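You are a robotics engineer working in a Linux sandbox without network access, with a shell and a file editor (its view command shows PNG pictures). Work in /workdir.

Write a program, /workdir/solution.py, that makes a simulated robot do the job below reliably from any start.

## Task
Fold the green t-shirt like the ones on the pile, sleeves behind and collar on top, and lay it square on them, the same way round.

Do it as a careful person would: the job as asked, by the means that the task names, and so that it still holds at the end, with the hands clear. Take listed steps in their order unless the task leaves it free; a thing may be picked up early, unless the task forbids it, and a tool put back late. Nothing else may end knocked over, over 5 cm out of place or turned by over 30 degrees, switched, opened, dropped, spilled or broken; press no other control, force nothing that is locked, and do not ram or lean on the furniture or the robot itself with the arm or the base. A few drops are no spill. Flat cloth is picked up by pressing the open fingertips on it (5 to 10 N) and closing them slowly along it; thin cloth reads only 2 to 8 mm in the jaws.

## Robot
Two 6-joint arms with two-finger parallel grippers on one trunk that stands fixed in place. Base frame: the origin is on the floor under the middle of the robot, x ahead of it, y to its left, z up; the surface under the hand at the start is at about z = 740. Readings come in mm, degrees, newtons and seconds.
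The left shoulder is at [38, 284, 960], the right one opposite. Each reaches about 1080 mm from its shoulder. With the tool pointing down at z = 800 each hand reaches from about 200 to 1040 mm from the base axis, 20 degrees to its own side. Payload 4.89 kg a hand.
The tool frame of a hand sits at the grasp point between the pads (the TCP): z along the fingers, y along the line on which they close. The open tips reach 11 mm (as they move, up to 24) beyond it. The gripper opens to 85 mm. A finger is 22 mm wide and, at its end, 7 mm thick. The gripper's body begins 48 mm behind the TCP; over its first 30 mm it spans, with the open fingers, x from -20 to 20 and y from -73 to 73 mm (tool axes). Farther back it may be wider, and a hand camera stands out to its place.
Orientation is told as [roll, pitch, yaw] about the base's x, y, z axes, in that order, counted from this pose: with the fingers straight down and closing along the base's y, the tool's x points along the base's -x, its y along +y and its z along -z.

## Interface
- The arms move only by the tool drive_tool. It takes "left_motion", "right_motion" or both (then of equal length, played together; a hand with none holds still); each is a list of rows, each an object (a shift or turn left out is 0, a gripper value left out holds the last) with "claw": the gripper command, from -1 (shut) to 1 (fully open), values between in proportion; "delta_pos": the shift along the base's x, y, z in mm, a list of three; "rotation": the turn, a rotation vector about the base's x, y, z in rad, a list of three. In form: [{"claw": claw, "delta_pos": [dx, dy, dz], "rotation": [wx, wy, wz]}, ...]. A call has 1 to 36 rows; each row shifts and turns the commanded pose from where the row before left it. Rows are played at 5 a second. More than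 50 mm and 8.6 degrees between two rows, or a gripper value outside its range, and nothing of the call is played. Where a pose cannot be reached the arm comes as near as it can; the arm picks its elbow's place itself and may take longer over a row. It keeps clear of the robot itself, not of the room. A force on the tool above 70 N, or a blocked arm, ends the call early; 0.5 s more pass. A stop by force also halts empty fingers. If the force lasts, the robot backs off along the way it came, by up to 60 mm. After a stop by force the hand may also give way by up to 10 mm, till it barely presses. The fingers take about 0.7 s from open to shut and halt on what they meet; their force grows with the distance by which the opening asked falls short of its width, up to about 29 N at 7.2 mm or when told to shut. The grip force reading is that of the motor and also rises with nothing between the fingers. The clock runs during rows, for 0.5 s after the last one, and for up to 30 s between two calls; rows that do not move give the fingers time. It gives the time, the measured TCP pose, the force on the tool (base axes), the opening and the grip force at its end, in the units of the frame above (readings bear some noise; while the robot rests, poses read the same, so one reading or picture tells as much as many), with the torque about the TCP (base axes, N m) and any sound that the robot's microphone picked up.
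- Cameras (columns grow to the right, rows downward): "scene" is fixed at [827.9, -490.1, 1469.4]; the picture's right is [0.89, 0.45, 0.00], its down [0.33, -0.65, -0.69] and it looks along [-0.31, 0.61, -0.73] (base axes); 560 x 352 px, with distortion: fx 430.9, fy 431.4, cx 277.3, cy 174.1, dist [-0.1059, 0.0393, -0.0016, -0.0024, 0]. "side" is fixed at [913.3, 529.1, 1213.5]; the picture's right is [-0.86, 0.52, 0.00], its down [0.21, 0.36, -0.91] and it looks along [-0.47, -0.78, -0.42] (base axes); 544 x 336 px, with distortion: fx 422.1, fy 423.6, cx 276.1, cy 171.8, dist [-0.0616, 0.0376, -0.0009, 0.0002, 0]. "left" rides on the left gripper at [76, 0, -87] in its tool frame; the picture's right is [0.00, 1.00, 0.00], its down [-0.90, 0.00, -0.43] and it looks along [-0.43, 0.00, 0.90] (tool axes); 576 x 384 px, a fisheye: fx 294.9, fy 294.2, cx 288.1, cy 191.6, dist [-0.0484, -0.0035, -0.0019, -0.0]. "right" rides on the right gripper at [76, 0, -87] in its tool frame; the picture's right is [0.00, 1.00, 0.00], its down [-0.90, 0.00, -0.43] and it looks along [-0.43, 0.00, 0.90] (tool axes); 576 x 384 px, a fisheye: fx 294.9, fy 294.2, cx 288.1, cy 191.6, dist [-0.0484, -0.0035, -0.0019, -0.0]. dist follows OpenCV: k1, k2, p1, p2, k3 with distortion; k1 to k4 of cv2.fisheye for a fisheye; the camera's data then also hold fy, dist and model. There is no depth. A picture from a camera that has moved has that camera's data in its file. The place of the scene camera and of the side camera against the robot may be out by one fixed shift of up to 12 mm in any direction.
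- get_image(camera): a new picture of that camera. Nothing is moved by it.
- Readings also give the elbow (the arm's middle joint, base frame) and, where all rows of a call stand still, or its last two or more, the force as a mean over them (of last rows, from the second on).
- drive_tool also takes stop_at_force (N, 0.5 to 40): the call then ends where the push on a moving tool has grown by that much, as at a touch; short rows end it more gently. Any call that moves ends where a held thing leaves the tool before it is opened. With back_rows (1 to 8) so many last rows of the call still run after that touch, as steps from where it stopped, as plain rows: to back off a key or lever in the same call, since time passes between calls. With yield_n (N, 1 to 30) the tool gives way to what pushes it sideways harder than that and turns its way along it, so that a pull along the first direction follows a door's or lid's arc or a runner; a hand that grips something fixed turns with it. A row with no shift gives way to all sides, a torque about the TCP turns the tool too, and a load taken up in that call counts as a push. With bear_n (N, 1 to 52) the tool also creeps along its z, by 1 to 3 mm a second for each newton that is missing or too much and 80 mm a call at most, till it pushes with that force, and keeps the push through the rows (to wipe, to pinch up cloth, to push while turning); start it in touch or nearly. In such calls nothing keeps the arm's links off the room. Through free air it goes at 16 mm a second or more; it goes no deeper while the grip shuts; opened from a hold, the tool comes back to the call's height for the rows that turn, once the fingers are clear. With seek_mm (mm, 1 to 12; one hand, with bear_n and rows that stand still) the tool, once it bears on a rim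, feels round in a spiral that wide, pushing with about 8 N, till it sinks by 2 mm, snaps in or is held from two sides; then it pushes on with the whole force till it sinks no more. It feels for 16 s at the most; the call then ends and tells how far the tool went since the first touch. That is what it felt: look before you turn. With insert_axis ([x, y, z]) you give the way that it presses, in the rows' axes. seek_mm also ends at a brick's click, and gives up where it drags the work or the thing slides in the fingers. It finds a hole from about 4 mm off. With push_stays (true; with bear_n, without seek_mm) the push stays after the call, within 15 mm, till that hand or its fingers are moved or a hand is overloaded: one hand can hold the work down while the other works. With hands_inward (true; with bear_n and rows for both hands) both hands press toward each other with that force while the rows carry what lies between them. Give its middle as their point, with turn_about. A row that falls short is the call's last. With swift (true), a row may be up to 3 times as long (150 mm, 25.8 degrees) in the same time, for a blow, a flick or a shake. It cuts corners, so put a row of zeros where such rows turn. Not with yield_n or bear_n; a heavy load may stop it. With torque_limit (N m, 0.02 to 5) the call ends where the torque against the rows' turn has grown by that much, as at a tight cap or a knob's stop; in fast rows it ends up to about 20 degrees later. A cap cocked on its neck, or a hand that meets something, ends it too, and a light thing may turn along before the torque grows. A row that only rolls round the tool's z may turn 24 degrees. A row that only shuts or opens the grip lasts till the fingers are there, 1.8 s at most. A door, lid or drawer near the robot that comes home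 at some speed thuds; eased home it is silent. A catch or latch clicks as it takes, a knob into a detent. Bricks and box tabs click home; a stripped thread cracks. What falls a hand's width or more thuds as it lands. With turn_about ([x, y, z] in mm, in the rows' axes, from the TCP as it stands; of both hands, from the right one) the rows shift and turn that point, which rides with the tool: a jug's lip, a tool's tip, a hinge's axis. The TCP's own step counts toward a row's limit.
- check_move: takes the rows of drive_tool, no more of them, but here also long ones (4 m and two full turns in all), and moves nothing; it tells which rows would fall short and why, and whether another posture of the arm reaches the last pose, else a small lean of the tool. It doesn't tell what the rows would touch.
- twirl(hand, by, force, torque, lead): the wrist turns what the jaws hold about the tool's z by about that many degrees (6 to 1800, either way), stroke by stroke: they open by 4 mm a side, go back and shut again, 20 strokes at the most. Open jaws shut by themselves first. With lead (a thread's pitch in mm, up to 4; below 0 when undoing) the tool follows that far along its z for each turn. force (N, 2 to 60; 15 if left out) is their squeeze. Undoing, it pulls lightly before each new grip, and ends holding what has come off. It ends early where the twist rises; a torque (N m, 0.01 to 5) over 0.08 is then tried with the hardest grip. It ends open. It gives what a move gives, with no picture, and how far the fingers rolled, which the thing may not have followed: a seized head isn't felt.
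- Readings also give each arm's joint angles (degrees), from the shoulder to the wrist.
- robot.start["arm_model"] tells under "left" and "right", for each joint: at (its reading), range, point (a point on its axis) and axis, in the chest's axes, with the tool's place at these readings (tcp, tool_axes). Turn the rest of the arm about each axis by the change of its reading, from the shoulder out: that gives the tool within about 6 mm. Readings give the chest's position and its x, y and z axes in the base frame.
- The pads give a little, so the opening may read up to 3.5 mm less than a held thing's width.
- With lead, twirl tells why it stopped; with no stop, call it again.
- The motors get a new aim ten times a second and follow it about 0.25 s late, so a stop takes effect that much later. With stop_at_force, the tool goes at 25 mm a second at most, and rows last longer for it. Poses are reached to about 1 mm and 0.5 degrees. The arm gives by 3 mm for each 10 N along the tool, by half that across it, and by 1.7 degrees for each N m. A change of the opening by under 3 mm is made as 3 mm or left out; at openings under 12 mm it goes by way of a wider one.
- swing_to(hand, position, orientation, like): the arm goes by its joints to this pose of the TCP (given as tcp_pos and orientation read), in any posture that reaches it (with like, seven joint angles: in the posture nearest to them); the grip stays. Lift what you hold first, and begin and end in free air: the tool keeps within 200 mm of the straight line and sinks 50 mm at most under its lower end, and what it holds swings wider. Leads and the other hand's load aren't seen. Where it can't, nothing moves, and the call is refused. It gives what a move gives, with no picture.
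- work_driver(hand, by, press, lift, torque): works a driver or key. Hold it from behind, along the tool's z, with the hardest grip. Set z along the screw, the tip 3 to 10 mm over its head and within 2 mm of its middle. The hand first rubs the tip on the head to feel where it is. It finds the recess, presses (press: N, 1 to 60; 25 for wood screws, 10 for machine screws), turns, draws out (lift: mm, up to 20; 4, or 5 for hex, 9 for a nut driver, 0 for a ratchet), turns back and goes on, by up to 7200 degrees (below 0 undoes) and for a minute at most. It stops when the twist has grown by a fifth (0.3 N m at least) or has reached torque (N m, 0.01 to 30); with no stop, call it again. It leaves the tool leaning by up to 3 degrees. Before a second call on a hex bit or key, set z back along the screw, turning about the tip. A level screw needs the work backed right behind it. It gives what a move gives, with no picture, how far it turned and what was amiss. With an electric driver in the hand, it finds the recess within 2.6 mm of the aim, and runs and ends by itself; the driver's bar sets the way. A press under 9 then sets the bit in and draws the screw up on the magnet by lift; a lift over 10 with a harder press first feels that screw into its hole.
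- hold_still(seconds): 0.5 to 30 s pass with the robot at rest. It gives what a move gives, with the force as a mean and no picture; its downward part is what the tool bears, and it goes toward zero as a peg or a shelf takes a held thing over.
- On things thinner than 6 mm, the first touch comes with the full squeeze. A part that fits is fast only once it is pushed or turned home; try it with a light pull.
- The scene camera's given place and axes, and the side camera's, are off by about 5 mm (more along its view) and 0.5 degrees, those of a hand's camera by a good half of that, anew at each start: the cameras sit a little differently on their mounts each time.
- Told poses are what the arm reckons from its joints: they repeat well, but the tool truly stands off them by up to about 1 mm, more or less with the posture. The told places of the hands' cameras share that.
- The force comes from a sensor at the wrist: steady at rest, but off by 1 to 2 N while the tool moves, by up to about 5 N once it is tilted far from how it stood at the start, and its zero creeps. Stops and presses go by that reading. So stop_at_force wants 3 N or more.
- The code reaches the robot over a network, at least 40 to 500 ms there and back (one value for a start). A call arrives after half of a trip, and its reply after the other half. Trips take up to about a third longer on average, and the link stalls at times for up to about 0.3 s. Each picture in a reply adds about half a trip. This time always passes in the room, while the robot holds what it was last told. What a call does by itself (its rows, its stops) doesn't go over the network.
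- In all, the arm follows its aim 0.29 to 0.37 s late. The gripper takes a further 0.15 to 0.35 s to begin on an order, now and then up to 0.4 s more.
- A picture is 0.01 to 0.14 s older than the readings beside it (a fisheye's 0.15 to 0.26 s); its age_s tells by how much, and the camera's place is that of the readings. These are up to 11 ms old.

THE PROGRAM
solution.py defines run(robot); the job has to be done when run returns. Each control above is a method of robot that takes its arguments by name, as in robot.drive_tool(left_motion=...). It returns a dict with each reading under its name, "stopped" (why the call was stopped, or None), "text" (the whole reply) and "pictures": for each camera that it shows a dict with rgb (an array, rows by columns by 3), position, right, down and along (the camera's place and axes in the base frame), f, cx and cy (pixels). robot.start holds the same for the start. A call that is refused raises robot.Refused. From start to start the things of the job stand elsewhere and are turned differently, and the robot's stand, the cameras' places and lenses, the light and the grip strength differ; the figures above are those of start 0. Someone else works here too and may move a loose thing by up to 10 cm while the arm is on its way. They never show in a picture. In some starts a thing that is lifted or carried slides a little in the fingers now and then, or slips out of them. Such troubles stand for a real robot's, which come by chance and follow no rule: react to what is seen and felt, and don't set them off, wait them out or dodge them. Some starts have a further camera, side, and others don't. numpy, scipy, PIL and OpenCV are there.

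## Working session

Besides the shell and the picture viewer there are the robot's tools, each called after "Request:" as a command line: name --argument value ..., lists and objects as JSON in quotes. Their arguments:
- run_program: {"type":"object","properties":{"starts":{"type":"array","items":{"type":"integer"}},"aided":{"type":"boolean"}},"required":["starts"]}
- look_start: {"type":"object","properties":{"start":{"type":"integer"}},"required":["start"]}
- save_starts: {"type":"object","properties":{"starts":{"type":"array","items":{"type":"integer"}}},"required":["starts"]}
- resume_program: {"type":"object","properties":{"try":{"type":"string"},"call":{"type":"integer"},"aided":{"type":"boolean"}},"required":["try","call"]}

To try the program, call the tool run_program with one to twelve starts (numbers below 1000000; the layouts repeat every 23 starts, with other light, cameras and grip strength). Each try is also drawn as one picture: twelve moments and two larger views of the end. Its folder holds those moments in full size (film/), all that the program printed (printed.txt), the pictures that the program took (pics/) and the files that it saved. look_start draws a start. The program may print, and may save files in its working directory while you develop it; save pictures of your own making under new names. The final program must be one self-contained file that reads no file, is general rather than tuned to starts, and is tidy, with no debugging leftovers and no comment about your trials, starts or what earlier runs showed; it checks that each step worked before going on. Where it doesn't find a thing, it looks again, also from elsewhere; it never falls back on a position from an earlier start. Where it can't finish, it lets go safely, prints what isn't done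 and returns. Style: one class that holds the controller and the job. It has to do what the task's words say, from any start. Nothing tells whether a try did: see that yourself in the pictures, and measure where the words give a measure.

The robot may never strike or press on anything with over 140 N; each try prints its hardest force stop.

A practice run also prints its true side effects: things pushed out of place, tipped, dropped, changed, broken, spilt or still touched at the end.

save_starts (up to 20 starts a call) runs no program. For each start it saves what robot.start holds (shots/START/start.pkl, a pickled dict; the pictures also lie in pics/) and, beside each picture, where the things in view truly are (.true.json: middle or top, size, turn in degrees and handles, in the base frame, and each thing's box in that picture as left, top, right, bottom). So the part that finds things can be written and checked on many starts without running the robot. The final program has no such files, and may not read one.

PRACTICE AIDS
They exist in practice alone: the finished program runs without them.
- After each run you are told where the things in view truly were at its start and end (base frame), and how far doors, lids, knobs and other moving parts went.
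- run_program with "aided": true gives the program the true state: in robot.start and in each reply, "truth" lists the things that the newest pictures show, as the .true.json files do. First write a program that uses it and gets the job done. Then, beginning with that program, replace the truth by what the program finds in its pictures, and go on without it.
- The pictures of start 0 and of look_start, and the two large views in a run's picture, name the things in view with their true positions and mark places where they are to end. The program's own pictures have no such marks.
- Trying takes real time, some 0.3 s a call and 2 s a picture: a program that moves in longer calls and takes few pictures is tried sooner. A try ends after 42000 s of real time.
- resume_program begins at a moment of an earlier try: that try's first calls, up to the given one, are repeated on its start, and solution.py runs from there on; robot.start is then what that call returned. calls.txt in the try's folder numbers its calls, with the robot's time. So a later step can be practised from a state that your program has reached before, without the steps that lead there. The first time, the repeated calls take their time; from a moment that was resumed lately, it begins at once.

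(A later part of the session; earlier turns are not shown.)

```bash
cd /workdir; for s in 117 121 123 127; do echo "=== $s"; cat runs/010_start$s/log.txt | cut -c1-220 | head -70; done; cat runs/010_start117/tb.txt
```

```text
=== 117
[0s w0] VAR {}
[10s w44] pile [ 757. -504.  -14.] [220. 178.] top 782 table 432 1134 286 | red [764.0, -506.0] -105.0 blue [773.0, -506.0] -107.0
[14s w61] pile [ 757. -504.  -14.] [220. 177.] top 782 table 432 1134 286 | red [764.0, -506.0] -105.0 blue [773.0, -506.0] -107.0
[25s w110] slid [180 180   0] | red [578.0, -466.0] -102.0 blue [586.0, -467.0] -104.0
[29s w129] pile [ 571. -464.  -11.] [220. 178.] top 780 table 432 1134 286 | red [578.0, -466.0] -102.0 blue [586.0, -467.0] -104.0
[33s w145] setback: the pile is out of reach
[37s w162] setback: the pile is out of reach
[39s w168] not done: the pile is not back in its place
[39s w171] end red [578.0, -466.0] -102.0 blue [586.0, -467.0] -104.0
=== 121
[0s w0] VAR {}
[11s w44] pile [ 808. -510.   27.] [221. 177.] top 784 table 498 1196 336 | red [808.0, -502.0] -64.0 blue [815.0, -497.0] -67.0
[16s w62] pile [ 807. -510.   27.] [220. 177.] top 785 table 498 1196 336 | red [808.0, -502.0] -64.0 blue [815.0, -497.0] -67.0
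[26s w99] slid [90 90  0] | red [764.0, -429.0] -60.0 blue [774.0, -431.0] -62.0
[31s w118] pile [ 763. -436.   31.] [220. 178.] top 784 table 498 1196 336 | red [764.0, -429.0] -60.0 blue [774.0, -431.0] -62.0
[45s w176] slid [270.  86.  28.] | red [806.0, -501.0] -60.0 blue [817.0, -504.0] -62.0
[54s w209] done: the shirt lies folded on the pile
[54s w213] end red [806.0, -501.0] -60.0 blue [817.0, -504.0] -62.0
=== 123
[0s w0] VAR {}
[10s w40] pile [ 784. -415.   14.] [217. 175.] top 786 table 488 1202 438 | red [790.0, -412.0] -77.0 blue [800.0, -400.0] -80.0
[14s w55] pile [ 784. -415.   14.] [218. 176.] top 784 table 488 1202 438 | red [790.0, -412.0] -77.0 blue [800.0, -400.0] -80.0
[24s w96] slid [90 40  0] | red [775.0, -376.0] -74.0 blue [787.0, -370.0] -76.0
[30s w117] pile [ 769. -379.   18.] [218. 177.] top 783 table 488 1202 438 | red [775.0, -376.0] -74.0 blue [787.0, -370.0] -76.0
[43s w169] slid [270.  39.  28.] | red [787.0, -409.0] -73.0 blue [798.0, -403.0] -75.0
[51s w202] done: the shirt lies folded on the pile
[51s w205] end red [787.0, -409.0] -73.0 blue [798.0, -403.0] -75.0
=== 127
[0s w0] VAR {}
[14s w54] pile [ 822. -340.  -26.] [220. 178.] top 783 table 500 1192 434 | red [822.0, -339.0] -116.0 blue [831.0, -335.0] -119.0
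[20s w73] pile [ 822. -340.  -26.] [220. 178.] top 783 table 500 1192 434 | red [822.0, -339.0] -116.0 blue [831.0, -335.0] -119.0
[32s w121] slid [180 110   0] | red [717.0, -296.0] -113.0 blue [726.0, -291.0] -116.0
[38s w143] pile [ 717. -298.  -22.] [219. 176.] top 784 table 500 1192 434 | red [717.0, -296.0] -113.0 blue [726.0, -291.0] -116.0
[55s w216] slid [  0. 113.  28.] | red [818.0, -331.0] -108.0 blue [817.0, -324.0] -111.0
[65s w250] done: the shirt lies folded on the pile
[65s w256] end red [818.0, -331.0] -108.0 blue [817.0, -324.0] -111.0
[33] Traceback (most recent call last):
  File "solution.py", line 1086, in attempt
    action()
    ~~~~~~^^
  File "solution.py", line 972, in restore_pile
    self.slide_pile(90 * (round(heading(missing) / 90) % 4), np.abs(missing).max(), 28)
    ~~~~~~~~~~~~~~~^^^^^^^^^^^^^^^^^^^^^^^^^^^^^^^^^^^^^^^^^^^^^^^^^^^^^^^^^^^^^^^^^^^^
  File "solution.py", line 1143, in slide_pile
    super().slide_pile(*a);s.extra('scene');s.note(f'slid {np.round(a)} | {s.piles()}')
    ~~~~~~~~~~~~~~~~~~^^^^
  File "solution.py", line 932, in slide_pile
    raise Setback("the pile is out of reach")
<run_path>.Setback: the pile is out of reach
t: 33.3
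left_tcp_pos: [430.5, 480.1, 1124.0]
left_orientation: [0.2, -0.1, 0.4]
left_wrist_force: [-0.4, 0.6, -0.6]
left_ft_torque: [-0.07, -0.06, -0.01]
left_finger_gap: 85.0
left_grasp_force: 0.1
left_joint angles: [-30.1, -19.5, 0.0, 108.7, 89.4, 90.1, -29.7]
left_elbow: [-59.0, 343.0, 1361.0]
right_tcp_pos: [531.2, -554.4, 1053.9]
right_orientation: [0.0, 0.2, 0.0]
right_wrist_force: [0.4, 1.5, 0.8]
right_ft_torque: [-0.2, 0.06, -0.01]
right_finger_gap: 85.0
right_grasp_force: 0.0
right_joint angles: [-31.7, -1.3, 0.0, 104.3, 102.9, 90.1, -31.7]
right_elbow: [56.0, -408.8, 1385.1]
left joints allow a turn about the tool's z of: [140.0, -200.0]
right joints allow a turn about the tool's z of: [200.0, -140.0]
chest position: [0.1, 0.1, 960.1]
chest axes: [[1.0, -0.0001, 0.0], [0.0001, 1.0, 0.0], [0.0, 0.0, 1.0]]
[37] Traceback (most recent call last):
  File "solution.py", line 1086, in attempt
    action()
    ~~~~~~^^
  File "solution.py", line 972, in restore_pile
    self.slide_pile(90 * (round(heading(missing) / 90) % 4), np.abs(missing).max(), 28)
    ~~~~~~~~~~~~~~~^^^^^^^^^^^^^^^^^^^^^^^^^^^^^^^^^^^^^^^^^^^^^^^^^^^^^^^^^^^^^^^^^^^^
  File "solution.py", line 1143, in slide_pile
    super().slide_pile(*a);s.extra('scene');s.note(f'slid {np.round(a)} | {s.piles()}')
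    ~~~~~~~~~~~~~~~~~~^^^^
  File "solution.py", line 932, in slide_pile
    raise Setback("the pile is out of reach")
<run_path>.Setback: the pile is out of reach
t: 37.4
left_tcp_pos: [430.5, 480.2, 1124.1]
left_orientation: [-0.1, 0.3, -0.1]
left_wrist_force: [-0.1, -0.4, -0.5]
left_ft_torque: [0.07, -0.03, -0.01]
left_finger_gap: 85.0
left_grasp_force: 0.1
left_joint angles: [-30.1, -19.2, 0.0, 108.4, 88.9, 90.1, -30.2]
left_elbow: [-57.0, 343.9, 1361.0]
right_tcp_pos: [531.7, -374.0, 1054.1]
right_orientation: [-0.3, -0.4, 0.0]
right_wrist_force: [0.8, -0.1, 0.5]
right_ft_torque: [0.01, 0.11, -0.01]
right_finger_gap: 85.0
right_grasp_force: 0.0
right_joint angles: [-10.7, -3.9, 0.0, 107.0, 103.6, 90.2, -10.7]
right_elbow: [33.0, -407.9, 1384.2]
left joints allow a turn about the tool's z of: [140.0, -200.0]
right joints allow a turn about the tool's z of: [180.0, -160.0]
chest position: [0.1, 0.1, 960.1]
chest axes: [[1.0, 0.0, 0.0], [0.0, 1.0, 0.0], [0.0, 0.0, 1.0]]
```

```bash
cd /workdir; sed -n 1,420p core.py
```

```text
"""Unfolds a crumpled t-shirt, folds it like those on the pile and lays it on them.

Lengths are in mm and angles in degrees, in the base frame. A hand pose is
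[x, y, z, yaw, lean_x, lean_y]: the place of the shut fingertips, the turn about the
vertical, and how far the hand leans from the vertical toward +x and +y.
"""
import itertools

import cv2
import numpy as np
from scipy import ndimage, optimize
from scipy.spatial.transform import Rotation

TABLE = 740.0
TIP = 24.0
OPEN = 85.2
SIDE = {"left": 1.0, "right": -1.0}
HANDS = tuple(SIDE)
CELL = 2.0
GRID_X = np.arange(100.0, 1300.0, CELL)
GRID_Y = np.arange(-900.0, 1000.0, CELL)
GRID = np.stack(np.meshgrid(GRID_X, GRID_Y, indexing="ij"), -1)


class Setback(Exception):
    """A step did not work out."""


def unit(degrees):
    return np.array([np.cos(np.radians(degrees)), np.sin(np.radians(degrees))])


def heading(vector):
    return float(np.degrees(np.arctan2(vector[1], vector[0])))


def wrap(degrees, period=360.0):
    return (degrees + period / 2) % period - period / 2


def claw_for(opening):
    return float(np.clip(2 * opening / OPEN - 1, -1, 1))


def place_of(cells):
    """Base x, y of (row, column) cells of the top view."""
    return np.asarray(cells, float) * CELL + [GRID_X[0], GRID_Y[0]]


def sample(image, points):
    """Values of a top view at base x, y points."""
    cells = (np.asarray(points, float) - [GRID_X[0], GRID_Y[0]]) / CELL
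    return ndimage.map_coordinates(image, np.moveaxis(cells, -1, 0).reshape(2, -1), order=1,
                                   mode="nearest").reshape(cells.shape[:-1])


def largest(mask):
    count, labels, stats, _ = cv2.connectedComponentsWithStats(mask.astype(np.uint8))
    return labels == 1 + np.argmax(stats[1:, cv2.CC_STAT_AREA]) if count > 1 else mask.astype(bool)


def area_of(mask):
    return float(mask.sum() * CELL ** 2)


def outline_of(mask):
    """Anticlockwise outline of a blob, with points about 2 mm apart."""
    contours, _ = cv2.findContours(mask.astype(np.uint8), cv2.RETR_EXTERNAL, cv2.CHAIN_APPROX_NONE)
    line = place_of(max(contours, key=len)[:, 0, ::-1])
    if cv2.contourArea(line.astype(np.float32), True) < 0:
        line = line[::-1]
    line = ndimage.gaussian_filter1d(line, 1.0, axis=0, mode="wrap")
    line = np.vstack([line, line[:1]])
    run = np.r_[0, np.cumsum(np.linalg.norm(np.diff(line, axis=0), axis=1))]
    at = np.arange(0, run[-1], 2.0)
    return np.c_[np.interp(at, run, line[:, 0]), np.interp(at, run, line[:, 1])]


def depth_of(mask):
    """Distance from a blob's outline: positive inside, negative outside."""
    mask = mask.astype(np.uint8)
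    inside = cv2.distanceTransform(mask, cv2.DIST_L2, cv2.DIST_MASK_PRECISE)
    outside = cv2.distanceTransform(1 - mask, cv2.DIST_L2, cv2.DIST_MASK_PRECISE)
    return CELL * np.where(mask, inside - 0.5, 0.5 - outside)


def to_base(frame, along, across=0.0):
    """A frame is [x, y, heading]; its first axis points to the collar."""
    return frame[:2] + np.multiply.outer(along, unit(frame[2])) + np.multiply.outer(across, unit(frame[2] + 90))


def to_frame(frame, points):
    return (points - frame[:2]) @ np.c_[unit(frame[2]), unit(frame[2] + 90)]


def points_along(polygon, spacing=6.0):
    corners = np.vstack([polygon, polygon[:1]])
    return np.vstack([np.linspace(a, b, 1 + int(np.linalg.norm(b - a) / spacing), endpoint=False)
                      for a, b in zip(corners, corners[1:])])


def hull_of(mask):
    corners = cv2.convexHull(np.argwhere(mask)[:, ::-1].astype(np.int32))
    return cv2.fillConvexPoly(np.zeros(mask.shape, np.uint8), corners, 1).astype(bool)


def box_of(mask, way):
    """A frame in the middle of a four-sided blob, along its sides that head roughly this way, and its size."""
    frame, outline = np.r_[GRID[mask].mean(0), way], outline_of(mask)
    for _ in range(3):
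        line = to_frame(frame, outline)
        ends = np.percentile(line[:, 0], [2, 98])
        middle = line[np.abs(line[:, 0] - ends.mean()) < 0.33 * np.ptp(ends)]
        edges = [middle[side * (middle[:, 1] - middle[:, 1].mean()) > 0] for side in (1, -1)]
        slopes, offsets = np.transpose([np.polyfit(*edge.T, 1) for edge in edges])
        frame = np.r_[to_base(frame, ends.mean(), offsets.mean()), frame[2] + np.degrees(np.arctan(slopes.mean()))]
    return frame, np.array([np.ptp(ends), np.ptp(offsets)]) + CELL


def corners_of(frame, size):
    return to_base(frame, *(np.array([[1, 1, -1, -1], [1, -1, -1, 1]]) * np.reshape(size, (2, 1)) / 2))


def fit_shape(mask, polygon, headings, held=None):
    """The frame in which a polygon holds a blob and shares the most outline with it.
    `held` is a frame on the edge that the hands laid down last; that edge is a fold and is not shared."""
    cell, size = 4.0, 300
    filled = cv2.fillPoly(np.zeros((size, size), np.uint8), [np.int32((polygon[:, ::-1] / cell + size / 3) * 16)], 1, shift=4)
    depth = (depth_of(filled) * cell / CELL).astype(np.float32)
    middle = GRID[mask].mean(0)
    line = outline_of(mask)[::2]
    free = np.ones(len(line)) if held is None else 1.0 * (to_frame(held, line)[:, 0] < -45)
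    terms = [(np.exp(-(depth / 9) ** 2), free), (np.clip((depth + 10) / 30, -2, 0), np.ones(len(line)))]

    def score(frame):
        cells = to_frame(frame, line).T / cell + size / 3
        return sum(ndimage.map_coordinates(merit, cells, order=1, mode="nearest") @ weights for merit, weights in terms)

    frames = []
    for way in headings:
        cells = to_frame(np.r_[middle, way], line) / cell
        corner = cells.min(0)
        cells = np.minimum(np.round(cells - corner), size - 2).astype(int)
        scores = 0
        for merit, weights in terms:
            stencil = np.zeros(cells.max(0) + 1, np.float32)
            np.add.at(stencil, tuple(cells.T), weights)
            scores = scores + cv2.matchTemplate(merit, stencil, cv2.TM_CCORR)
        shift = (np.array(np.unravel_index(np.argmax(scores), scores.shape)) - size / 3 - corner) * cell
        frames.append(np.r_[to_base(np.r_[middle, way], *-shift), way])
    fits = [optimize.minimize(lambda frame: -score(frame), start, method="Nelder-Mead", options={
        "initial_simplex": np.vstack([start, start + np.diag([4, 4, 1.5])]), "xatol": 0.2, "fatol": 0.1})
        for start in sorted(frames, key=score)[-5:]]
    return min(fits, key=lambda fit: fit.fun).x


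def pixels_of(picture, points):
    """Where base points show in a hand camera's picture, and their angle off its axis."""
    rays = points - np.asarray(picture["position"])
    x, y, z = (rays @ np.asarray(picture[axis]) for axis in ("right", "down", "along"))
    radius = np.hypot(x, y) + 1e-9
    angle = np.arctan2(radius, z)
    scale = angle * np.polyval([*picture["dist"][3::-1], 1.0], angle ** 2) / radius
    return picture["cx"] + picture["f"] * x * scale, picture["cy"] + picture["fy"] * y * scale, angle


def free_of_fingers(picture, opening):
    """The part of a hand camera's picture that the gripper leaves free."""
    rows, columns = np.indices(picture["rgb"].shape[:2])
    side = np.abs(columns - picture["cx"]) / picture["f"]
    down = (rows - picture["cy"]) / picture["fy"]
    free = down < 0.115
    if opening > 80:
        free |= down < np.interp(side, [0, 0.18, 0.27, 0.28, 0.42, 0.55, 0.75, 0.9],
                                 [0.53, 0.53, 0.45, 0.115, 0.115, 0.29, 0.33, 0.6])
    return free


def top_view(picture, height):
    """A picture laid out on the level plane at a height: its colours and how far to trust each cell."""
    points = np.dstack([GRID, np.full(GRID.shape[:2], height)])
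    column, row, angle = pixels_of(picture, points)
    column, row = column.astype(np.float32), row.astype(np.float32)
    colours = cv2.remap(picture["rgb"], column, row, cv2.INTER_LINEAR).astype(np.float32)
    free = cv2.remap(free_of_fingers(picture, picture["opening"]).astype(np.float32), column, row, cv2.INTER_LINEAR)
    rays = points - np.asarray(picture["position"])
    steep = np.abs(rays[..., 2]) / np.linalg.norm(rays, axis=-1)
    return colours, ((free > 0.99) & (angle < 1.0)) * steep ** 12


def greenness(colours):
    red, green, blue = np.moveaxis(colours, -1, 0)
    return np.clip(0.5 + 4 * ((green - np.maximum(red, blue)) / (green + red + 20) - 0.035), 0, 1)


def redness(colours):
    red, green, blue = np.moveaxis(colours, -1, 0)
    return np.clip(0.5 + 4 * ((red + blue - 2 * green) / (red + green + 20) - 0.15), 0, 1) * (red > 1.3 * blue)


def whiteness(colours):
    red, green, blue = np.moveaxis(colours, -1, 0)
    return (blue > 0.8 * red) & (red > 0.9 * green) & (green > 90)


def woodiness(colours):
    red, _, blue = np.moveaxis(colours, -1, 0)
    return (red - blue > 0.14 * (red + blue)) & (red > 60)


def glare(colours):
    red, _, blue = np.moveaxis(colours, -1, 0)
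    return ((red > 190) & (red > blue + 3)) | (red > 235)


def blend(pictures, height, measure):
    """A measure of colour in the top view, merged from several pictures, and the cells that were seen."""
    views = [top_view(picture, height) for picture in pictures]
    weight = sum(trust for _, trust in views)
    return sum(measure(colours) * trust for colours, trust in views) / np.maximum(weight, 1e-12), weight > 0


def turn_of(poses):
    poses = np.atleast_2d(poses)
    zero = np.zeros(len(poses))
    return (Rotation.from_rotvec(np.c_[-poses[:, 5], poses[:, 4], zero], degrees=True)
            * Rotation.from_rotvec(np.c_[zero, zero, poses[:, 3]], degrees=True))


def arm_balls(hand, poses):
    """Balls that cover the arm at each pose, their radii, and how far each pose is within reach."""
    poses, side = np.atleast_2d(poses), SIDE[hand]
    axes = turn_of(poses).as_matrix()
    x, y, z = -axes[:, :, 0], axes[:, :, 1], -axes[:, :, 2]
    shoulder = np.array([60.0, 420.0 * side, 960.0])
    tcp = poses[:, :3] - TIP * z
    wrist = tcp - 242 * z
    offset = wrist - shoulder
    swing = np.arctan2(offset[:, 1], offset[:, 0]) + side * np.arcsin(
        np.minimum(134 / np.hypot(offset[:, 0], offset[:, 1]), 1))
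    ahead = np.c_[np.cos(swing), np.sin(swing), 0 * swing]
    outward = side * np.c_[-np.sin(swing), np.cos(swing), 0 * swing]
    link = side * np.cross(z, outward)
    link /= np.linalg.norm(link, axis=1, keepdims=True)
    knuckle = wrist - 100 * link
    cuff = knuckle + 127 * outward
    run, rise = ((knuckle - shoulder) * ahead).sum(1), knuckle[:, 2] - shoulder[2]
    stretch = np.hypot(run, rise)
    raised = np.arctan2(rise, run) + np.arccos(np.clip((425 ** 2 + stretch ** 2 - 392 ** 2) / (850 * stretch), -1, 1))
    elbow = shoulder + 425 * (np.cos(raised)[:, None] * ahead + np.outer(np.sin(raised), [0, 0, 1]))
    roll = np.degrees(np.arctan2((link * y).sum(1), -(link * x).sum(1)))
    balls = [(elbow, 65), (elbow - 135 * outward, 65)]
    balls += [(elbow + (cuff - elbow) * part, 45) for part in (0.2, 0.4, 0.6, 0.8, 1.0)]
    balls += [((cuff + knuckle) / 2, 45), (knuckle - 15 * link, 50), ((knuckle + wrist) / 2, 45),
              (wrist - 20 * z, 47), (wrist + 40 * z, 45), (wrist + 100 * z, 42), (wrist + 155 * z, 40),
              (tcp - 50 * z + 45 * y, 26), (tcp - 50 * z - 45 * y, 26), (tcp, 24), (tcp + 84 * x - 103 * z, 33)]
    slack = np.minimum.reduce([808 - stretch, run - 150, 3 * (165 - np.abs(roll))])
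    return (np.stack([centre for centre, _ in balls], 1).astype(np.float32),
            np.array([radius for _, radius in balls], np.float32), slack)


def room_between(left, right, radii):
    """Least distance between two sets of arm balls, broadcast over their leading axes."""
    apart = np.linalg.norm(left[..., :, None, :] - right[..., None, :, :], axis=-1)
    return (apart - radii[:, None] - radii[None, :]).min((-2, -1))


class ShirtFolder:
    """The controller and the job."""

    PRESS = 7.0
    HOVER = 85.0
    # Half the flat shirt's outline, from the middle of the hem to the middle of the collar, in body widths.
    HALF = np.array([[0, 0], [0, 0.5], [0.835, 0.5], [0.825, 0.62], [1.105, 0.737], [1.245, 0.5], [1.39, 0.15], [1.345, 0]])
    HEM, CUFF, SHOULDER, NECK = 1, 4, 5, 6
    # How far the job has got. From FLAT to PACKET this is also the number of folds made.
    HEAP, FLAT, STRIP, PACKET, STACKED = -1, 0, 2, 3, 4
    # For each stage on the table: the height of the cameras, half their distance and the height of the cloth's outline.
    VIEWS = {-1: (330, 130, 12), 0: (430, 160, 3), 1: (400, 130, 8), 2: (400, 130, 8), 3: (330, 110, 16)}
    # Seconds after which no new start is made, and after which the job is given up.
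    LAST_START, LAST_STEP = 750.0, 1300.0

    def __init__(self, robot):
        self.robot = robot
        self.state = robot.start
        self.near, self.far, self.left_edge = 200.0, 880.0, 300.0
        self.pile = self.pile_size = self.pile_top = self.pile_home = self.width = None
        self.place = self.last_lay = self.wrong = None
        self.stage = self.HEAP
        self.room = 25.0
        self.touch_ups = 0
        self.pictures = []
        self.gripping = []

    def note(self, text):
        print(f"{self.state['t']:.0f} s: {text}")

    # ---- Motion

    def pose(self, hand):
        turn = Rotation.from_euler("xyz", self.state[f"{hand}_orientation"], degrees=True)
        up = turn.apply([0, 0, 1.0])
        lean = up[:2] * np.degrees(np.arccos(min(up[2], 1.0))) / max(np.hypot(*up[:2]), 1e-9)
        yaw = (turn_of([0, 0, 0, 0, *lean]).inv() * turn).as_rotvec(degrees=True)[0, 2]
        return np.r_[np.array(self.state[f"{hand}_tcp_pos"]) - TIP * up, yaw, lean]

    def holds(self, hand, least=0.7):
        return hand in self.gripping and least < self.state[f"{hand}_finger_gap"] < 28

    def check_grips(self):
        if not all(self.holds(hand) for hand in self.gripping):
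            raise Setback("a hand has no cloth in it")

    def drive(self, rows, **options):
        for first in range(0, len(next(iter(rows.values()))), 36):
            self.state = self.robot.drive_tool(
                **{f"{hand}_motion": motion[first:first + 36] for hand, motion in rows.items()}, **options)
            if self.state["stopped"]:
                raise Setback(f"a move ended early ({self.state['stopped']})")

    def move(self, tracks, openings=None, step=48.0, rest=0):
        """Takes each hand through its poses, all in step. Free hands reach the openings, one a pose, on the way."""
        last = {hand: self.pose(hand) for hand in tracks}
        last_opening = {hand: self.state[f"{hand}_finger_gap"] for hand in tracks}
        rows = {hand: [] for hand in tracks}
        for index, goals in enumerate(zip(*tracks.values())):
            goals = dict(zip(tracks, np.array(goals, float)))
            turns = {hand: np.linalg.norm(goal[3:] - last[hand][3:]) for hand, goal in goals.items()}
            count = int(np.ceil(max(max((np.linalg.norm(goal[:3] - last[hand][:3]) + 0.42 * turns[hand]) / step,
                                        turns[hand] / 8.2, 1e-3) for hand, goal in goals.items())))
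            for hand, goal in goals.items():
                poses = np.linspace(last[hand], goal, count + 1)
                turn = turn_of(poses)
                shifts = np.diff(poses[:, :3] + turn.apply([0, 0, TIP]), axis=0)
                for number, (shift, rotation) in enumerate(zip(shifts, (turn[1:] * turn[:-1].inv()).as_rotvec())):
                    rows[hand].append({"delta_pos": shift.tolist(), "rotation": rotation.tolist()})
                    if openings and hand not in self.gripping:
                        rows[hand][-1]["claw"] = claw_for(
                            np.interp(number + 1, [0, count], [last_opening[hand], openings[index]]))
                last[hand] = goal
                if openings:
                    last_opening[hand] = openings[index]
        for motion in rows.values():
            motion += [{"delta_pos": [0, 0, 0]}] * rest
        self.drive(rows)
        if any(np.linalg.norm(self.pose(hand)[:3] - last[hand][:3]) > 20 for hand in tracks):
            if "other arm" in self.state["text"]:
                self.room = min(self.room + 8, 49)
            raise Setback("a hand did not get where it was sent")

    def usable(self, hand, poses):
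        """Arm balls at these poses, and which poses are in reach and clear of the wall and the table."""
        balls, radii, slack = arm_balls(hand, poses)
        wall = self.far - np.where(balls[:, :, 2] + radii > TABLE + 170, 75, 15)
        clear = (balls[:, :, 0] + radii < wall).all(1) & (balls[:, [-1, -3, -4], 2] - radii[[-1, -3, -4]] > TABLE + np.array([10, 4, 4])).all(1)
        return balls, radii, clear & (slack > 0)

    def lean_for(self, aims, former=None, pinching=False):
        """Leans the hands as little off their aims as reach and each other demand. Gives cost and poses.
        A hand without an aim is taken to be parked."""
        found = {}
        for hand, aim in aims.items():
            if pinching:
                leans = np.outer([0, 10, -10, 20, -20, 30, -30, 40, -40], unit(aim[3]))
            else:
                leans = np.array([aim[4:], [0, 0]] + [size * unit(way) for size in (12, 22, 33, 43, 52, 62) for way in range(0, 360, 45)])
            poses = np.c_[np.tile(aim[:4], (len(leans), 1)), leans]
            balls, radii, good = self.usable(hand, poses)
            if not good.any():
                return np.inf, None
            cost = np.linalg.norm(leans - aim[4:], axis=1)
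            if former is not None:
                cost = cost + 0.4 * np.linalg.norm(poses[:, 4:] - former[hand][4:], axis=1)
            found[hand] = poses[good], balls[good], cost[good]
        for hand in HANDS:
            if hand not in found:
                balls, radii, _ = arm_balls(hand, self.parked(hand))
                found[hand] = None, balls, np.zeros(1)
        room = room_between(found["left"][1][:, None], found["right"][1][None], radii)
        if pinching and len(aims) == 2:
            left, right = (arm_balls(hand, found[hand][0] + [0, 0, self.HOVER, 0, 0, 0])[0] for hand in HANDS)
            room = np.minimum(room, room_between(left[:, None], right[None], radii) + 5)
        cost = np.where(room > self.room, found["left"][2][:, None] + found["right"][2][None], np.inf)
        best = np.unravel_index(np.argmin(cost), cost.shape)
        return cost[best], {hand: found[hand][0][i] for hand, i in zip(HANDS, best) if hand in aims}

    def fit_tracks(self, tracks, former=None, limit=np.inf):
        """Leans for whole tracks, which begin with a pinch unless they follow on former poses.
        Gives the worst cost and the tracks."""
        worst, fitted = 0.0, {hand: [] for hand in tracks}
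        for aims in zip(*tracks.values()):
            cost, former = self.lean_for(dict(zip(tracks, aims)), former, former is None)
            if cost >= limit:
                return np.inf, None
            worst = max(worst, cost)
            for hand in tracks:
                fitted[hand].append(former[hand])
        return worst, fitted

    def carry(self, tracks, **options):
        """Moves hands that hold the cloth, leaning them as needed, and checks that they still hold it."""
        _, fitted = self.fit_tracks(tracks, {hand: self.pose(hand) for hand in tracks})
        if fitted is None:
            raise Setback("the way is out of reach")
        self.move(fitted, **options)
        self.check_grips()

    def above(self, hand, pose, height):
        """A pose so much higher, drawn in toward the robot where the reach demands it."""
        poses = pose + np.outer(np.arange(0, 70, 10), [-1, 0, 0, 0, 0, 0]) + [0, 0, height, 0, 0, 0]
        return poses[np.argmax(np.minimum(arm_balls(hand, poses)[2], 0))]

    def parked(self, hand):
        return np.array([430.0, max(480.0, self.left_edge - 90) if hand == "left" else -430.0, 1100.0, 0, 0, 0])

    def travel(self, goals, opening=OPEN):
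        """Takes the hands to poses above the table by a way on which the arms do not meet."""
        here = {hand: self.pose(hand) for hand in HANDS}
        goals = {**here, **goals}
        raised = {hand: self.above(hand, pose, max(TABLE + 90 - pose[2], 0)) for hand, pose in here.items()}
```

```bash
cd /workdir; sed -n 420,800p core.py
```

```text
        raised = {hand: self.above(hand, pose, max(TABLE + 90 - pose[2], 0)) for hand, pose in here.items()}
        aside = {hand: self.parked(hand) for hand in HANDS}
        routes = [[]]
        for one, other in (HANDS, HANDS[::-1]):
            routes.append([{one: goals[one], other: raised[other]}])
            routes.append([{one: aside[one], other: raised[other]}, {one: aside[one], other: goals[other]}])
        routes.append([aside])
        best = None
        for route in routes:
            stops = [raised, *route, goals]
            poses = {hand: np.vstack([np.linspace(a[hand], b[hand], 16) for a, b in zip(stops, stops[1:])])
                     for hand in HANDS}
            (left, radii, left_slack), (right, _, right_slack) = (arm_balls(hand, poses[hand]) for hand in HANDS)
            room = min(room_between(left, right, radii).min(), 30 + left_slack.min(), 30 + right_slack.min(), 18)
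            if best is None or room > best[0]:
                best = room, stops
        stops = [stop for stop in best[1] if any(np.abs(stop[hand] - here[hand]).max() > 1 for hand in HANDS)] or [goals] * 4
        self.move({hand: [stop[hand] for stop in stops] for hand in HANDS}, [opening] * len(stops), rest=1)

    # ---- Seeing

    def snap(self, hand):
        reply = self.robot.get_image(camera=hand)
        return {**reply["pictures"][hand], "opening": self.state[f"{hand}_finger_gap"]}

    def look(self, centre, height, apart):
        """Brings both cameras above a place and takes their pictures."""
        x = min(centre[0] - 0.12 * height, self.far - 170)
        for drawn_in in range(0, 400, 40):
            aims = {hand: [x - drawn_in * (hand == "left" and centre[1] < -200),
                           centre[1] + apart * SIDE[hand] - drawn_in * np.sign(centre[1]), TABLE + height, 0, 0, 0]
                    for hand in HANDS}
            cost, poses = self.lean_for(aims)
            if cost <= 32:
                break
        if poses is None:
            raise Setback("there is no place to look from")
        self.travel(poses)
        self.pictures = [self.snap(hand) for hand in HANDS]

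    def cloth(self, height):
        """The shirt's blob in the top view, print included."""
        green, _ = blend(self.pictures, height, greenness)
        on_table = (GRID[..., 0] > self.near - 120) & (GRID[..., 0] < self.far)
        return ndimage.binary_fill_holes(largest((cv2.GaussianBlur(green, (0, 0), 0.7) > 0.5) & on_table))

    def print_on(self, mask, height):
        """Where the white print on the shirt's front shows amid its blob."""
        return (blend(self.pictures, height, whiteness)[0] > 0.5) & (depth_of(mask) > 8)

    def find_table(self):
        """The table's near, left and far edge. Glare counts as table, but not toward the wall behind it."""
        wood, bright = (blend(self.pictures, TABLE, measure)[0] for measure in (woodiness, glare))
        top = largest(cv2.morphologyEx(np.uint8(wood + bright > 0.5), cv2.MORPH_OPEN, np.ones((9, 9))))
        if area_of(top) < 2e5:
            raise Setback("the table is not in view")
        columns = np.flatnonzero(top.sum(0) * CELL > 250)
        self.near = float(np.percentile(GRID_X[top[:, columns].argmax(0)], 40))
        rows = np.flatnonzero((GRID_X > self.near + 20) & (GRID_X < self.near + 400))
        self.left_edge = float(np.percentile(GRID_Y[-1 - top[rows, ::-1].argmax(1)], 60))
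        top &= cv2.morphologyEx(np.uint8(wood > 0.5), cv2.MORPH_OPEN, np.ones((5, 5))) > 0
        self.far = float(np.clip(np.percentile(GRID_X[-1 - top[::-1, columns].argmax(0)], 60), self.near + 660, self.near + 715))

    def find_pile(self, centre):
        """Looks at the pile from two places for the place, size and height of its top shirt."""
        def top_shirt(views, height):
            return ndimage.binary_fill_holes(largest(blend(views, height, redness)[0] > 0.5))

        for _ in range(3):
            self.look_at_pile(centre)
            masks = [[top_shirt([picture], TABLE + height) for picture in self.pictures] for height in (20, 60)]
            seen = max(masks[0], key=area_of)
            if area_of(seen) < 3e3:
                raise Setback("the pile is not in view")
            centre, former = GRID[seen].mean(0), centre
            if all(2e4 < area_of(mask) < 8e4 for pair in masks for mask in pair) and np.linalg.norm(centre - former) < 70:
                break
        else:
            raise Setback("the pile is not in full view")
        low, high = (GRID[a].mean(0) - GRID[b].mean(0) for a, b in masks)
        rim = float(np.interp(low @ (low - high) / ((low - high) @ (low - high)), [-1, 2], [TABLE - 20, TABLE + 100]))
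        self.pile_top = rim + 10
        mask = top_shirt(self.pictures, rim - 4)
        _, sides, way = cv2.minAreaRect(outline_of(mask).astype(np.float32))
        self.pile, self.pile_size = box_of(mask, way + 90 * (sides[1] > sides[0]))
        line = to_frame(self.pile, outline_of(mask))
        notch = [self.pile_size[0] / 2 - np.median(end * line[(np.abs(line[:, 1]) < 20) & (end * line[:, 0] > 0), 0])
                 for end in (1, -1)]
        self.pile[2] = wrap(self.pile[2] + 180 * (notch[1] > notch[0]))

    def look_at_pile(self, centre):
        self.pictures = []
        here = self.pose("right")[:2]
        ends = sorted((np.array([min(centre[0] - 40, self.far - 170), centre[1] + shift]) for shift in (90, -90)),
                      key=lambda end: np.linalg.norm(end - here))
        for end in ends:
            _, poses = self.lean_for({"right": [*end, TABLE + 290, 0, 0, 0], "left": self.parked("left")})
            if poses is None:
                raise Setback("the pile is out of reach")
            self.travel(poses)
            self.pictures.append(self.snap("right"))

    def survey(self):
        """Finds the table's edges, the pile and the shirt, from other places if they do not show at once."""
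        middle = (self.pose("left")[1] + self.pose("right")[1]) / 2
        self.pictures = []
        for shift in (0, -200, 200):
            for lean in (10, -12):
                self.travel({hand: np.array([480, middle + shift + 250 * SIDE[hand], TABLE + 400, 0, lean, 0]) for hand in HANDS})
                self.pictures += [self.snap(hand) for hand in HANDS]
            self.find_table()
            pile, shirt = largest(blend(self.pictures, TABLE + 30, redness)[0] > 0.5), self.cloth(TABLE + 25)
            if min(area_of(pile), area_of(shirt)) > 5e3:
                self.find_pile(GRID[pile].mean(0))
                self.width = 1.39 * self.pile_size[0]
                self.place = GRID[shirt].mean(0)
                return
        raise Setback("the pile or the shirt is not in view")

    def find_shirt(self):
        """The shirt's blob, seen from right above it. Searches along the table if it is not where it was left."""
        height, apart, thickness = self.VIEWS[self.stage]
        for y in (0, -300, 300, 0):
            self.look(self.place, height, apart)
            mask = self.cloth(TABLE + thickness)
            seen = area_of(mask) > 5e3
            self.place, former = GRID[mask].mean(0) if seen else np.array([self.near + 350, y]), self.place
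            if seen and np.linalg.norm(self.place - former) < 140:
                return mask
        raise Setback("the shirt is not in view")

    def work_place(self):
        """Where the hem is to lie when the shirt is spread, collar near, between the pile and the table's end."""
        hem = np.array([max(self.near + 25, 340) + 1.44 * self.width, min(0, self.left_edge - 255), 180])
        while hem[1] < self.left_edge - 255:
            outline = to_frame(self.pile, to_base(hem, *points_along(self.shape()).T))
            if (np.abs(outline) - self.pile_size / 2).max(1).min() > 45 and hem[1] > self.pile_edge():
                break
            hem[1] += 5
        return hem[:2]

    def pile_edge(self):
        return float(corners_of(self.pile, self.pile_size)[:, 1].max())

    def floor_at(self, place):
        """The height of what lies under the cloth within a finger's reach of a place."""
        return self.pile_top if (np.abs(to_frame(self.pile, place)) < self.pile_size / 2 + 32).all() else TABLE

    def shape(self, folded=()):
        """The shirt's outline in its frame, with these sides (+1, -1) folded in."""
        half = self.HALF * self.width
        narrow = np.vstack([half[:self.HEM + 1], half[self.SHOULDER:]])
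        narrow[2, 0] = np.interp(self.pile_size[1] / 2, *narrow[[3, 2], ::-1].T)
        narrow[1:3, 1] = self.pile_size[1] / 2
        return np.vstack([narrow if 1 in folded else half, ((narrow if -1 in folded else half) * [1, -1])[-2:0:-1]])

    def misfits(self, mask, frame, folded=()):
        """How far the hem, the sides and the collar end lie off the shape, each at its worst but for a few points."""
        points = points_along(self.shape(folded))
        off = np.abs(sample(depth_of(mask), to_base(frame, *points.T)))
        along, across = points.T / self.width
        parts = [(along < 0.01) & (np.abs(across) < 0.4), (along > 0.15) & (along < 0.75), (along > 1.25) & (np.abs(across) < 0.3)]
        return np.array([np.percentile(off[part], 85) for part in parts])

    # ---- Gripping

    def plan_grips(self, choices, limit=np.inf):
        """Picks the easiest of several choices, each a cost and a grip for each hand that takes part. A grip is a
        closing heading and a track that begins at the pinch, with yaws counted from there. Gives the tracks or None."""
        options = []
        for cost, grips in choices:
            ways = [[(0.6 * abs(off) + 0.02 * abs(yaw + 60 * SIDE[hand]), np.array(track, float) + [0, 0, 0, yaw, 0, 0])
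                     for off in (0, -20, 20, -40, 40) for yaw in wrap(closing + off - 90, 180) + np.array([-180, 0, 180])
                     if abs(yaw) < 165] for hand, (closing, track) in grips.items()]
            options += [(cost + sum(extra for extra, _ in pick), dict(zip(grips, (track for _, track in pick))))
                        for pick in itertools.product(*ways)]
        best = None
        for cost, tracks in sorted(options, key=lambda option: option[0]):
            if cost >= limit:
                break
            extra, fitted = self.fit_tracks(tracks, limit=limit - cost)
            if fitted is not None:
                limit, best = cost + extra, fitted
        return best

    def drift_at(self, hand, place, height):
        """How far the cloth round a place lies off where the last look showed it, as a hovering hand sees it."""
        green, seen = blend([self.snap(hand)], height, greenness)
        points = GRID[seen & (np.linalg.norm(GRID - place, axis=-1) < 55)]
        if len(points) < 300:
            return np.zeros(2)
        now = sample(green, points) > 0.5
        then = cv2.GaussianBlur(np.float32(blend(self.pictures, height, greenness)[0] > 0.5), (0, 0), 0.8)
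        shifts = np.array(list(itertools.product(np.arange(-14, 15, 2.0), repeat=2)))
        errors = np.array([np.abs(sample(then, points - shift) - now).mean() for shift in shifts])
        best = np.argmin(errors + 6e-4 * np.linalg.norm(shifts, axis=1))
        if errors[best] > 0.2:
            raise Setback("the cloth is not where it was seen")
        return shifts[best]

    def pinch(self, plan, inward, opening, height, least=0.7):
        """Pinches cloth of a height where the tracks begin. The finger on the inward side keeps its place.
        A hand that gets less than the least thickness tries again, wider and farther in."""
        poses = {hand: track[0] for hand, track in plan.items()}
        self.travel({hand: self.above(hand, poses[hand], self.HOVER) if hand in poses else self.parked(hand) for hand in HANDS}, opening)
        poses = {hand: pose + [*self.drift_at(hand, pose[:2], pose[2] + height), 0, 0, 0, 0] for hand, pose in poses.items()}
        ways = {hand: unit(pose[3] + 90) * np.copysign(1, unit(pose[3] + 90) @ inward[hand]) for hand, pose in poses.items()}
        for wanted in (least, 0.7, 0.7):
            on_table = all(pose[2] == TABLE for pose in poses.values())
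            self.move({hand: [pose + [0, 0, 6 if on_table else 14, 0, 0, 0]] for hand, pose in poses.items()}, step=30)
            self.gripping = list(plan)
            self.drive({hand: [{"delta_pos": [0, 0, -0.1]}] * (3 if on_table else 8)
                        + [{"claw": claw_for(gap), "delta_pos": [*(ways[hand] * opening / 12), 0.2]}
                           for gap in np.linspace(opening, 0, 7)[1:]]
                        + [{"delta_pos": [0, 0, 0.1]}] * 2 for hand in poses}, bear_n=self.PRESS)
            poses = {hand: pose + [*(6 * ways[hand]), 0, 0, 0, 0] for hand, pose in poses.items() if not self.holds(hand, wanted)}
            if not poses:
                return
            self.let_go(list(poses), rise=40)
            opening += 10
            self.move({hand: [self.above(hand, pose, 50)] * 3 for hand, pose in poses.items()}, [opening] * 3)
        raise Setback("a pinch came up empty")

    def lift_along(self, plan, last, step):
        """Takes pinched cloth along the tracks up to a pose. If a hand loses it on the way up, it is laid back."""
        try:
            self.move({hand: track[1:last + 1] for hand, track in plan.items()}, step=step, rest=1)
            self.check_grips()
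        except Setback:
            passed = np.argmin(sum(np.linalg.norm((np.array(track[:last + 1]) - self.pose(hand))[:, :3], axis=1)
                                   for hand, track in plan.items()))
            self.move({hand: track[passed:] if passed > 3 else [*track[passed:0:-1], track[0] + [0, 0, 14, 0, 0, 0]]
                       for hand, track in plan.items()}, step=step)
            self.let_go(list(plan))
            raise

    def let_go(self, hands, opening=22.0, rise=90.0):
        """Opens a little and lifts the hands."""
        poses = {hand: self.pose(hand) for hand in hands}
        self.gripping = [hand for hand in self.gripping if hand not in hands]
        self.drive({hand: [{"claw": claw_for(opening)}] for hand in hands})
        self.move({hand: [self.above(hand, pose, height) for height in (30, rise)] for hand, pose in poses.items()}, step=30)

    def inside(self, mask, place, depth):
        """The point nearest to a place that lies so deep in a blob."""
        points = GRID[depth_of(mask) >= depth]
        return points[np.argmin(np.linalg.norm(points - place, axis=1))]

    # ---- Unfolding

    # The way of the hands as they lay a hanging shirt out: how far before the end, and how high.
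    LAY = [(425, 470), (425, 405), (365, 320), (255, 190), (135, 80), (45, 30), (0, 12)]

    def tension(self):
        line = self.pose("left")[:3] - self.pose("right")[:3]
        pull = np.array(self.state["right_wrist_force"]) - np.array(self.state["left_wrist_force"])
        return float(pull @ line / np.linalg.norm(line) / 2)

    def pick_grips(self, mask):
        """Two places to hang the shirt from: the hem's corners if they show and have not just failed to flatten it,
        else other ends of its outline. Also tells whether they are the hem's, the one on the frame's left first."""
        end, by_hem = self.last_lay or (None, False)
        frame = fit_shape(mask, self.shape(), range(0, 360, 6), None if by_hem else end)
        depth = depth_of(mask)
        shared = np.abs(sample(depth, to_base(frame, *points_along(self.shape()).T))) < 12
        mask = mask & (GRID[..., 0] > self.near) & (GRID[..., 1] < self.left_edge)
        if shared.mean() > 0.3 and area_of(mask) > 0.85 * self.width ** 2:
            pairs = [((self.HEM, 1), (self.HEM, -1))] + [
                ((one, side), (other, side * turn)) for one, other, turn in (
                    (self.CUFF, self.NECK, -1), (self.CUFF, self.CUFF, -1), (self.CUFF, self.HEM, 1), (self.CUFF, self.NECK, 1))
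                for side in (1, -1)]
            for pair in pairs[int(by_hem and end[2] == 0):]:
                marks = np.array([to_base(frame, *(self.HALF[mark] * [1, side] * self.width)) for mark, side in pair])
                hem = pair is pairs[0]
                if (np.abs(sample(depth, marks)) < (55 if hem else 35)).all():
                    return [self.inside(mask, mark, 12 if hem else 13) for mark in marks], hem
        rim = place_of(cv2.convexHull(np.argwhere(depth_of(mask) >= 13).astype(np.int32))[:, 0])
        chords = np.linalg.norm(rim[:, None] - rim[None], axis=-1)
        return list(rim[list(np.unravel_index(np.argmax(chords), chords.shape))]), False

    def pair_tracks(self, stops, span):
        """Tracks of two hands a span apart. A stop is their middle, their height and the heading from right to left."""
        return {hand: np.array([[*(middle + SIDE[hand] * span / 2 * unit(line)), TABLE + z, line, 0, 0]
                                for middle, z, line in stops]) for hand in HANDS}

    def lay_stops(self, end, line):
        """The stops of a lay that ends in a frame, after a first one at which the shirt is drawn taut."""
        drop = 0 if end[2] == 0 else 45
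        hang = to_base(end, -295.0)
        hang[0] = min(hang[0], 600)
        return [(hang, 490 - drop, line)] + [(to_base(end, -run), z - drop * z / 470, line) for run, z in self.LAY]

    def cross_lay(self, line):
        """Where a lay along the table ends best, so that the hands can swap the corners that trail."""
        near_hand = "left" if line else "right"
        costs = {}
        for y in np.arange(self.left_edge - 40, min(self.pile_edge() + 400, self.left_edge - 41), -40):
            end = np.array([max(self.near + 45, 350) + 145, y, 90])
            cost, _ = self.fit_tracks(self.pair_tracks([(middle, z, line) for middle, z, _ in self.lay_stops(end, line)[2::5]], 320),
                                      {hand: np.zeros(6) for hand in HANDS})
            corner = [end[0] + 165, y - (300 if line else 360), TABLE, 45 * SIDE[near_hand], 0, 0]
            costs[tuple(end)] = cost + self.lean_for({near_hand: corner})[0] + 0.02 * abs(y - self.work_place()[1] - 200)
        return np.array(min(costs, key=costs.get))

    def plan_lay(self, places, owners, lays):
        """Plans to take places in one of these orders of hands and to lay them out in one of these ways."""
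        choices = []
        for order, (end, line) in itertools.product(owners, lays):
            held = dict(zip(order, places))
            first = wrap(heading(held["left"] - held["right"]) - 90) + 90
            if abs(first - 90) > 125:
                continue
            stops = self.lay_stops(end, line)
            middle, span = np.mean(places, axis=0), np.linalg.norm(places[0] - places[1])
            rising = [(middle + part * (stops[0][0] - middle), 150 + part * (stops[0][1] - 150), first + part * (line - first))
                      for part in (0.25, 0.5, 0.75, 1)]
            parts = [self.pair_tracks([(middle, 0, first), (middle, 150, first)], span),
                     self.pair_tracks(rising, np.clip(span - 25, 200, max(260, span - 70))), self.pair_tracks(stops[2::5], 295)]
            tracks = {hand: np.vstack([part[hand] for part in parts]) - [0, 0, 0, first, 0, 0] for hand in HANDS}
            for hand, track in tracks.items():
                track[0, 2] = self.floor_at(held[hand])
            choices.append((0.1 * abs(line - first), {hand: (first + 90, tracks[hand]) for hand in HANDS}))
        return self.plan_grips(choices)

    def spread(self, mask, face_up):
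        """Lifts the shirt by two places, draws it taut and lays it out. Hem corners that the hands can take the
        right way round are laid ahead, which leaves the shirt face down with the collar near. Else it is laid along
        the table if it fits there, so that either hand can take either corner next."""
        thickness = self.VIEWS[self.stage][2]
        places, hem = self.pick_grips(mask)
        self.stage, self.last_lay, self.touch_ups = self.FLAT, None, 0
        lays, plan = [(np.r_[self.work_place() - [15, 0], 0], 90)], None
        if hem:
            plan = self.plan_lay(places, [HANDS if face_up else HANDS[::-1]], lays)
        elif np.linalg.norm(places[0] - places[1]) > 345:
            plan = self.plan_lay(places, [HANDS, HANDS[::-1]], lays)
        if plan is None:
            lays = [(self.cross_lay(line), line) for line in (180, 0)]
            plan = self.plan_lay(places, [HANDS, HANDS[::-1]], lays)
        if plan is None:
            self.drag_away(mask, places, thickness)
            return
        ends = {hand: track[-1] for hand, track in plan.items()}
        end, line = min(lays, key=lambda lay: abs(wrap(lay[1] - heading(ends["left"] - ends["right"]))))
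        stops = self.lay_stops(end, line)

        def tracks(stops, span):
            return {hand: [[x, y, max(z, self.floor_at([x, y]) + 12), ends[hand][3], 0, 0] for x, y, z in track[:, :3]]
                    for hand, track in self.pair_tracks(stops, span).items()}

        def in_reach(span):
            return self.fit_tracks(tracks([stops[0], stops[2], stops[-1]], span), ends)[1] is not None

        self.pinch(plan, {hand: self.place - track[0][:2] for hand, track in plan.items()}, 30.0 if hem else 40.0, thickness)
        self.move({hand: track[1:-2] for hand, track in plan.items()}, rest=3)
        self.check_grips()
        span = np.linalg.norm(self.pose("left")[:2] - self.pose("right")[:2])
        slack, pull = self.tension(), 0.0
        while pull < 1.3 and span < (470 if line == 90 else 335) and in_reach(span + 15):
            span += 18 if pull > 0.4 or hem else 26
            self.carry(tracks(stops[:1], span), rest=2)
            pull = self.tension() - slack
        self.place = to_base(end, -200.0)
        self.carry(tracks(stops[1:], span - np.clip(4 + 3 * pull, 11 * (pull < 1.3), 16)), step=42)
        self.let_go(HANDS)
        self.last_lay = end, hem

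    def drag_away(self, mask, places, thickness):
        """Takes the shirt by one of these places with one hand and draws it out on the free part of the table."""
        middle = GRID[mask].mean(0)
        plan = self.plan_grips([(10 * rank, {hand: (heading(middle - place), [
            [*place, self.floor_at(place), 0, 0, 0], [*middle, TABLE + 260, 0, 0, 0]])})
            for rank, place in enumerate(places) for hand in HANDS])
        if plan is None:
            raise Setback("the shirt is out of reach")
        self.pinch(plan, {hand: middle - track[0][:2] for hand, track in plan.items()}, 30.0, thickness)
        self.stage, self.place = self.FLAT, middle
        self.move({hand: track[1:] for hand, track in plan.items()}, step=32)
        self.check_grips()
        self.draw_out(*plan)
```

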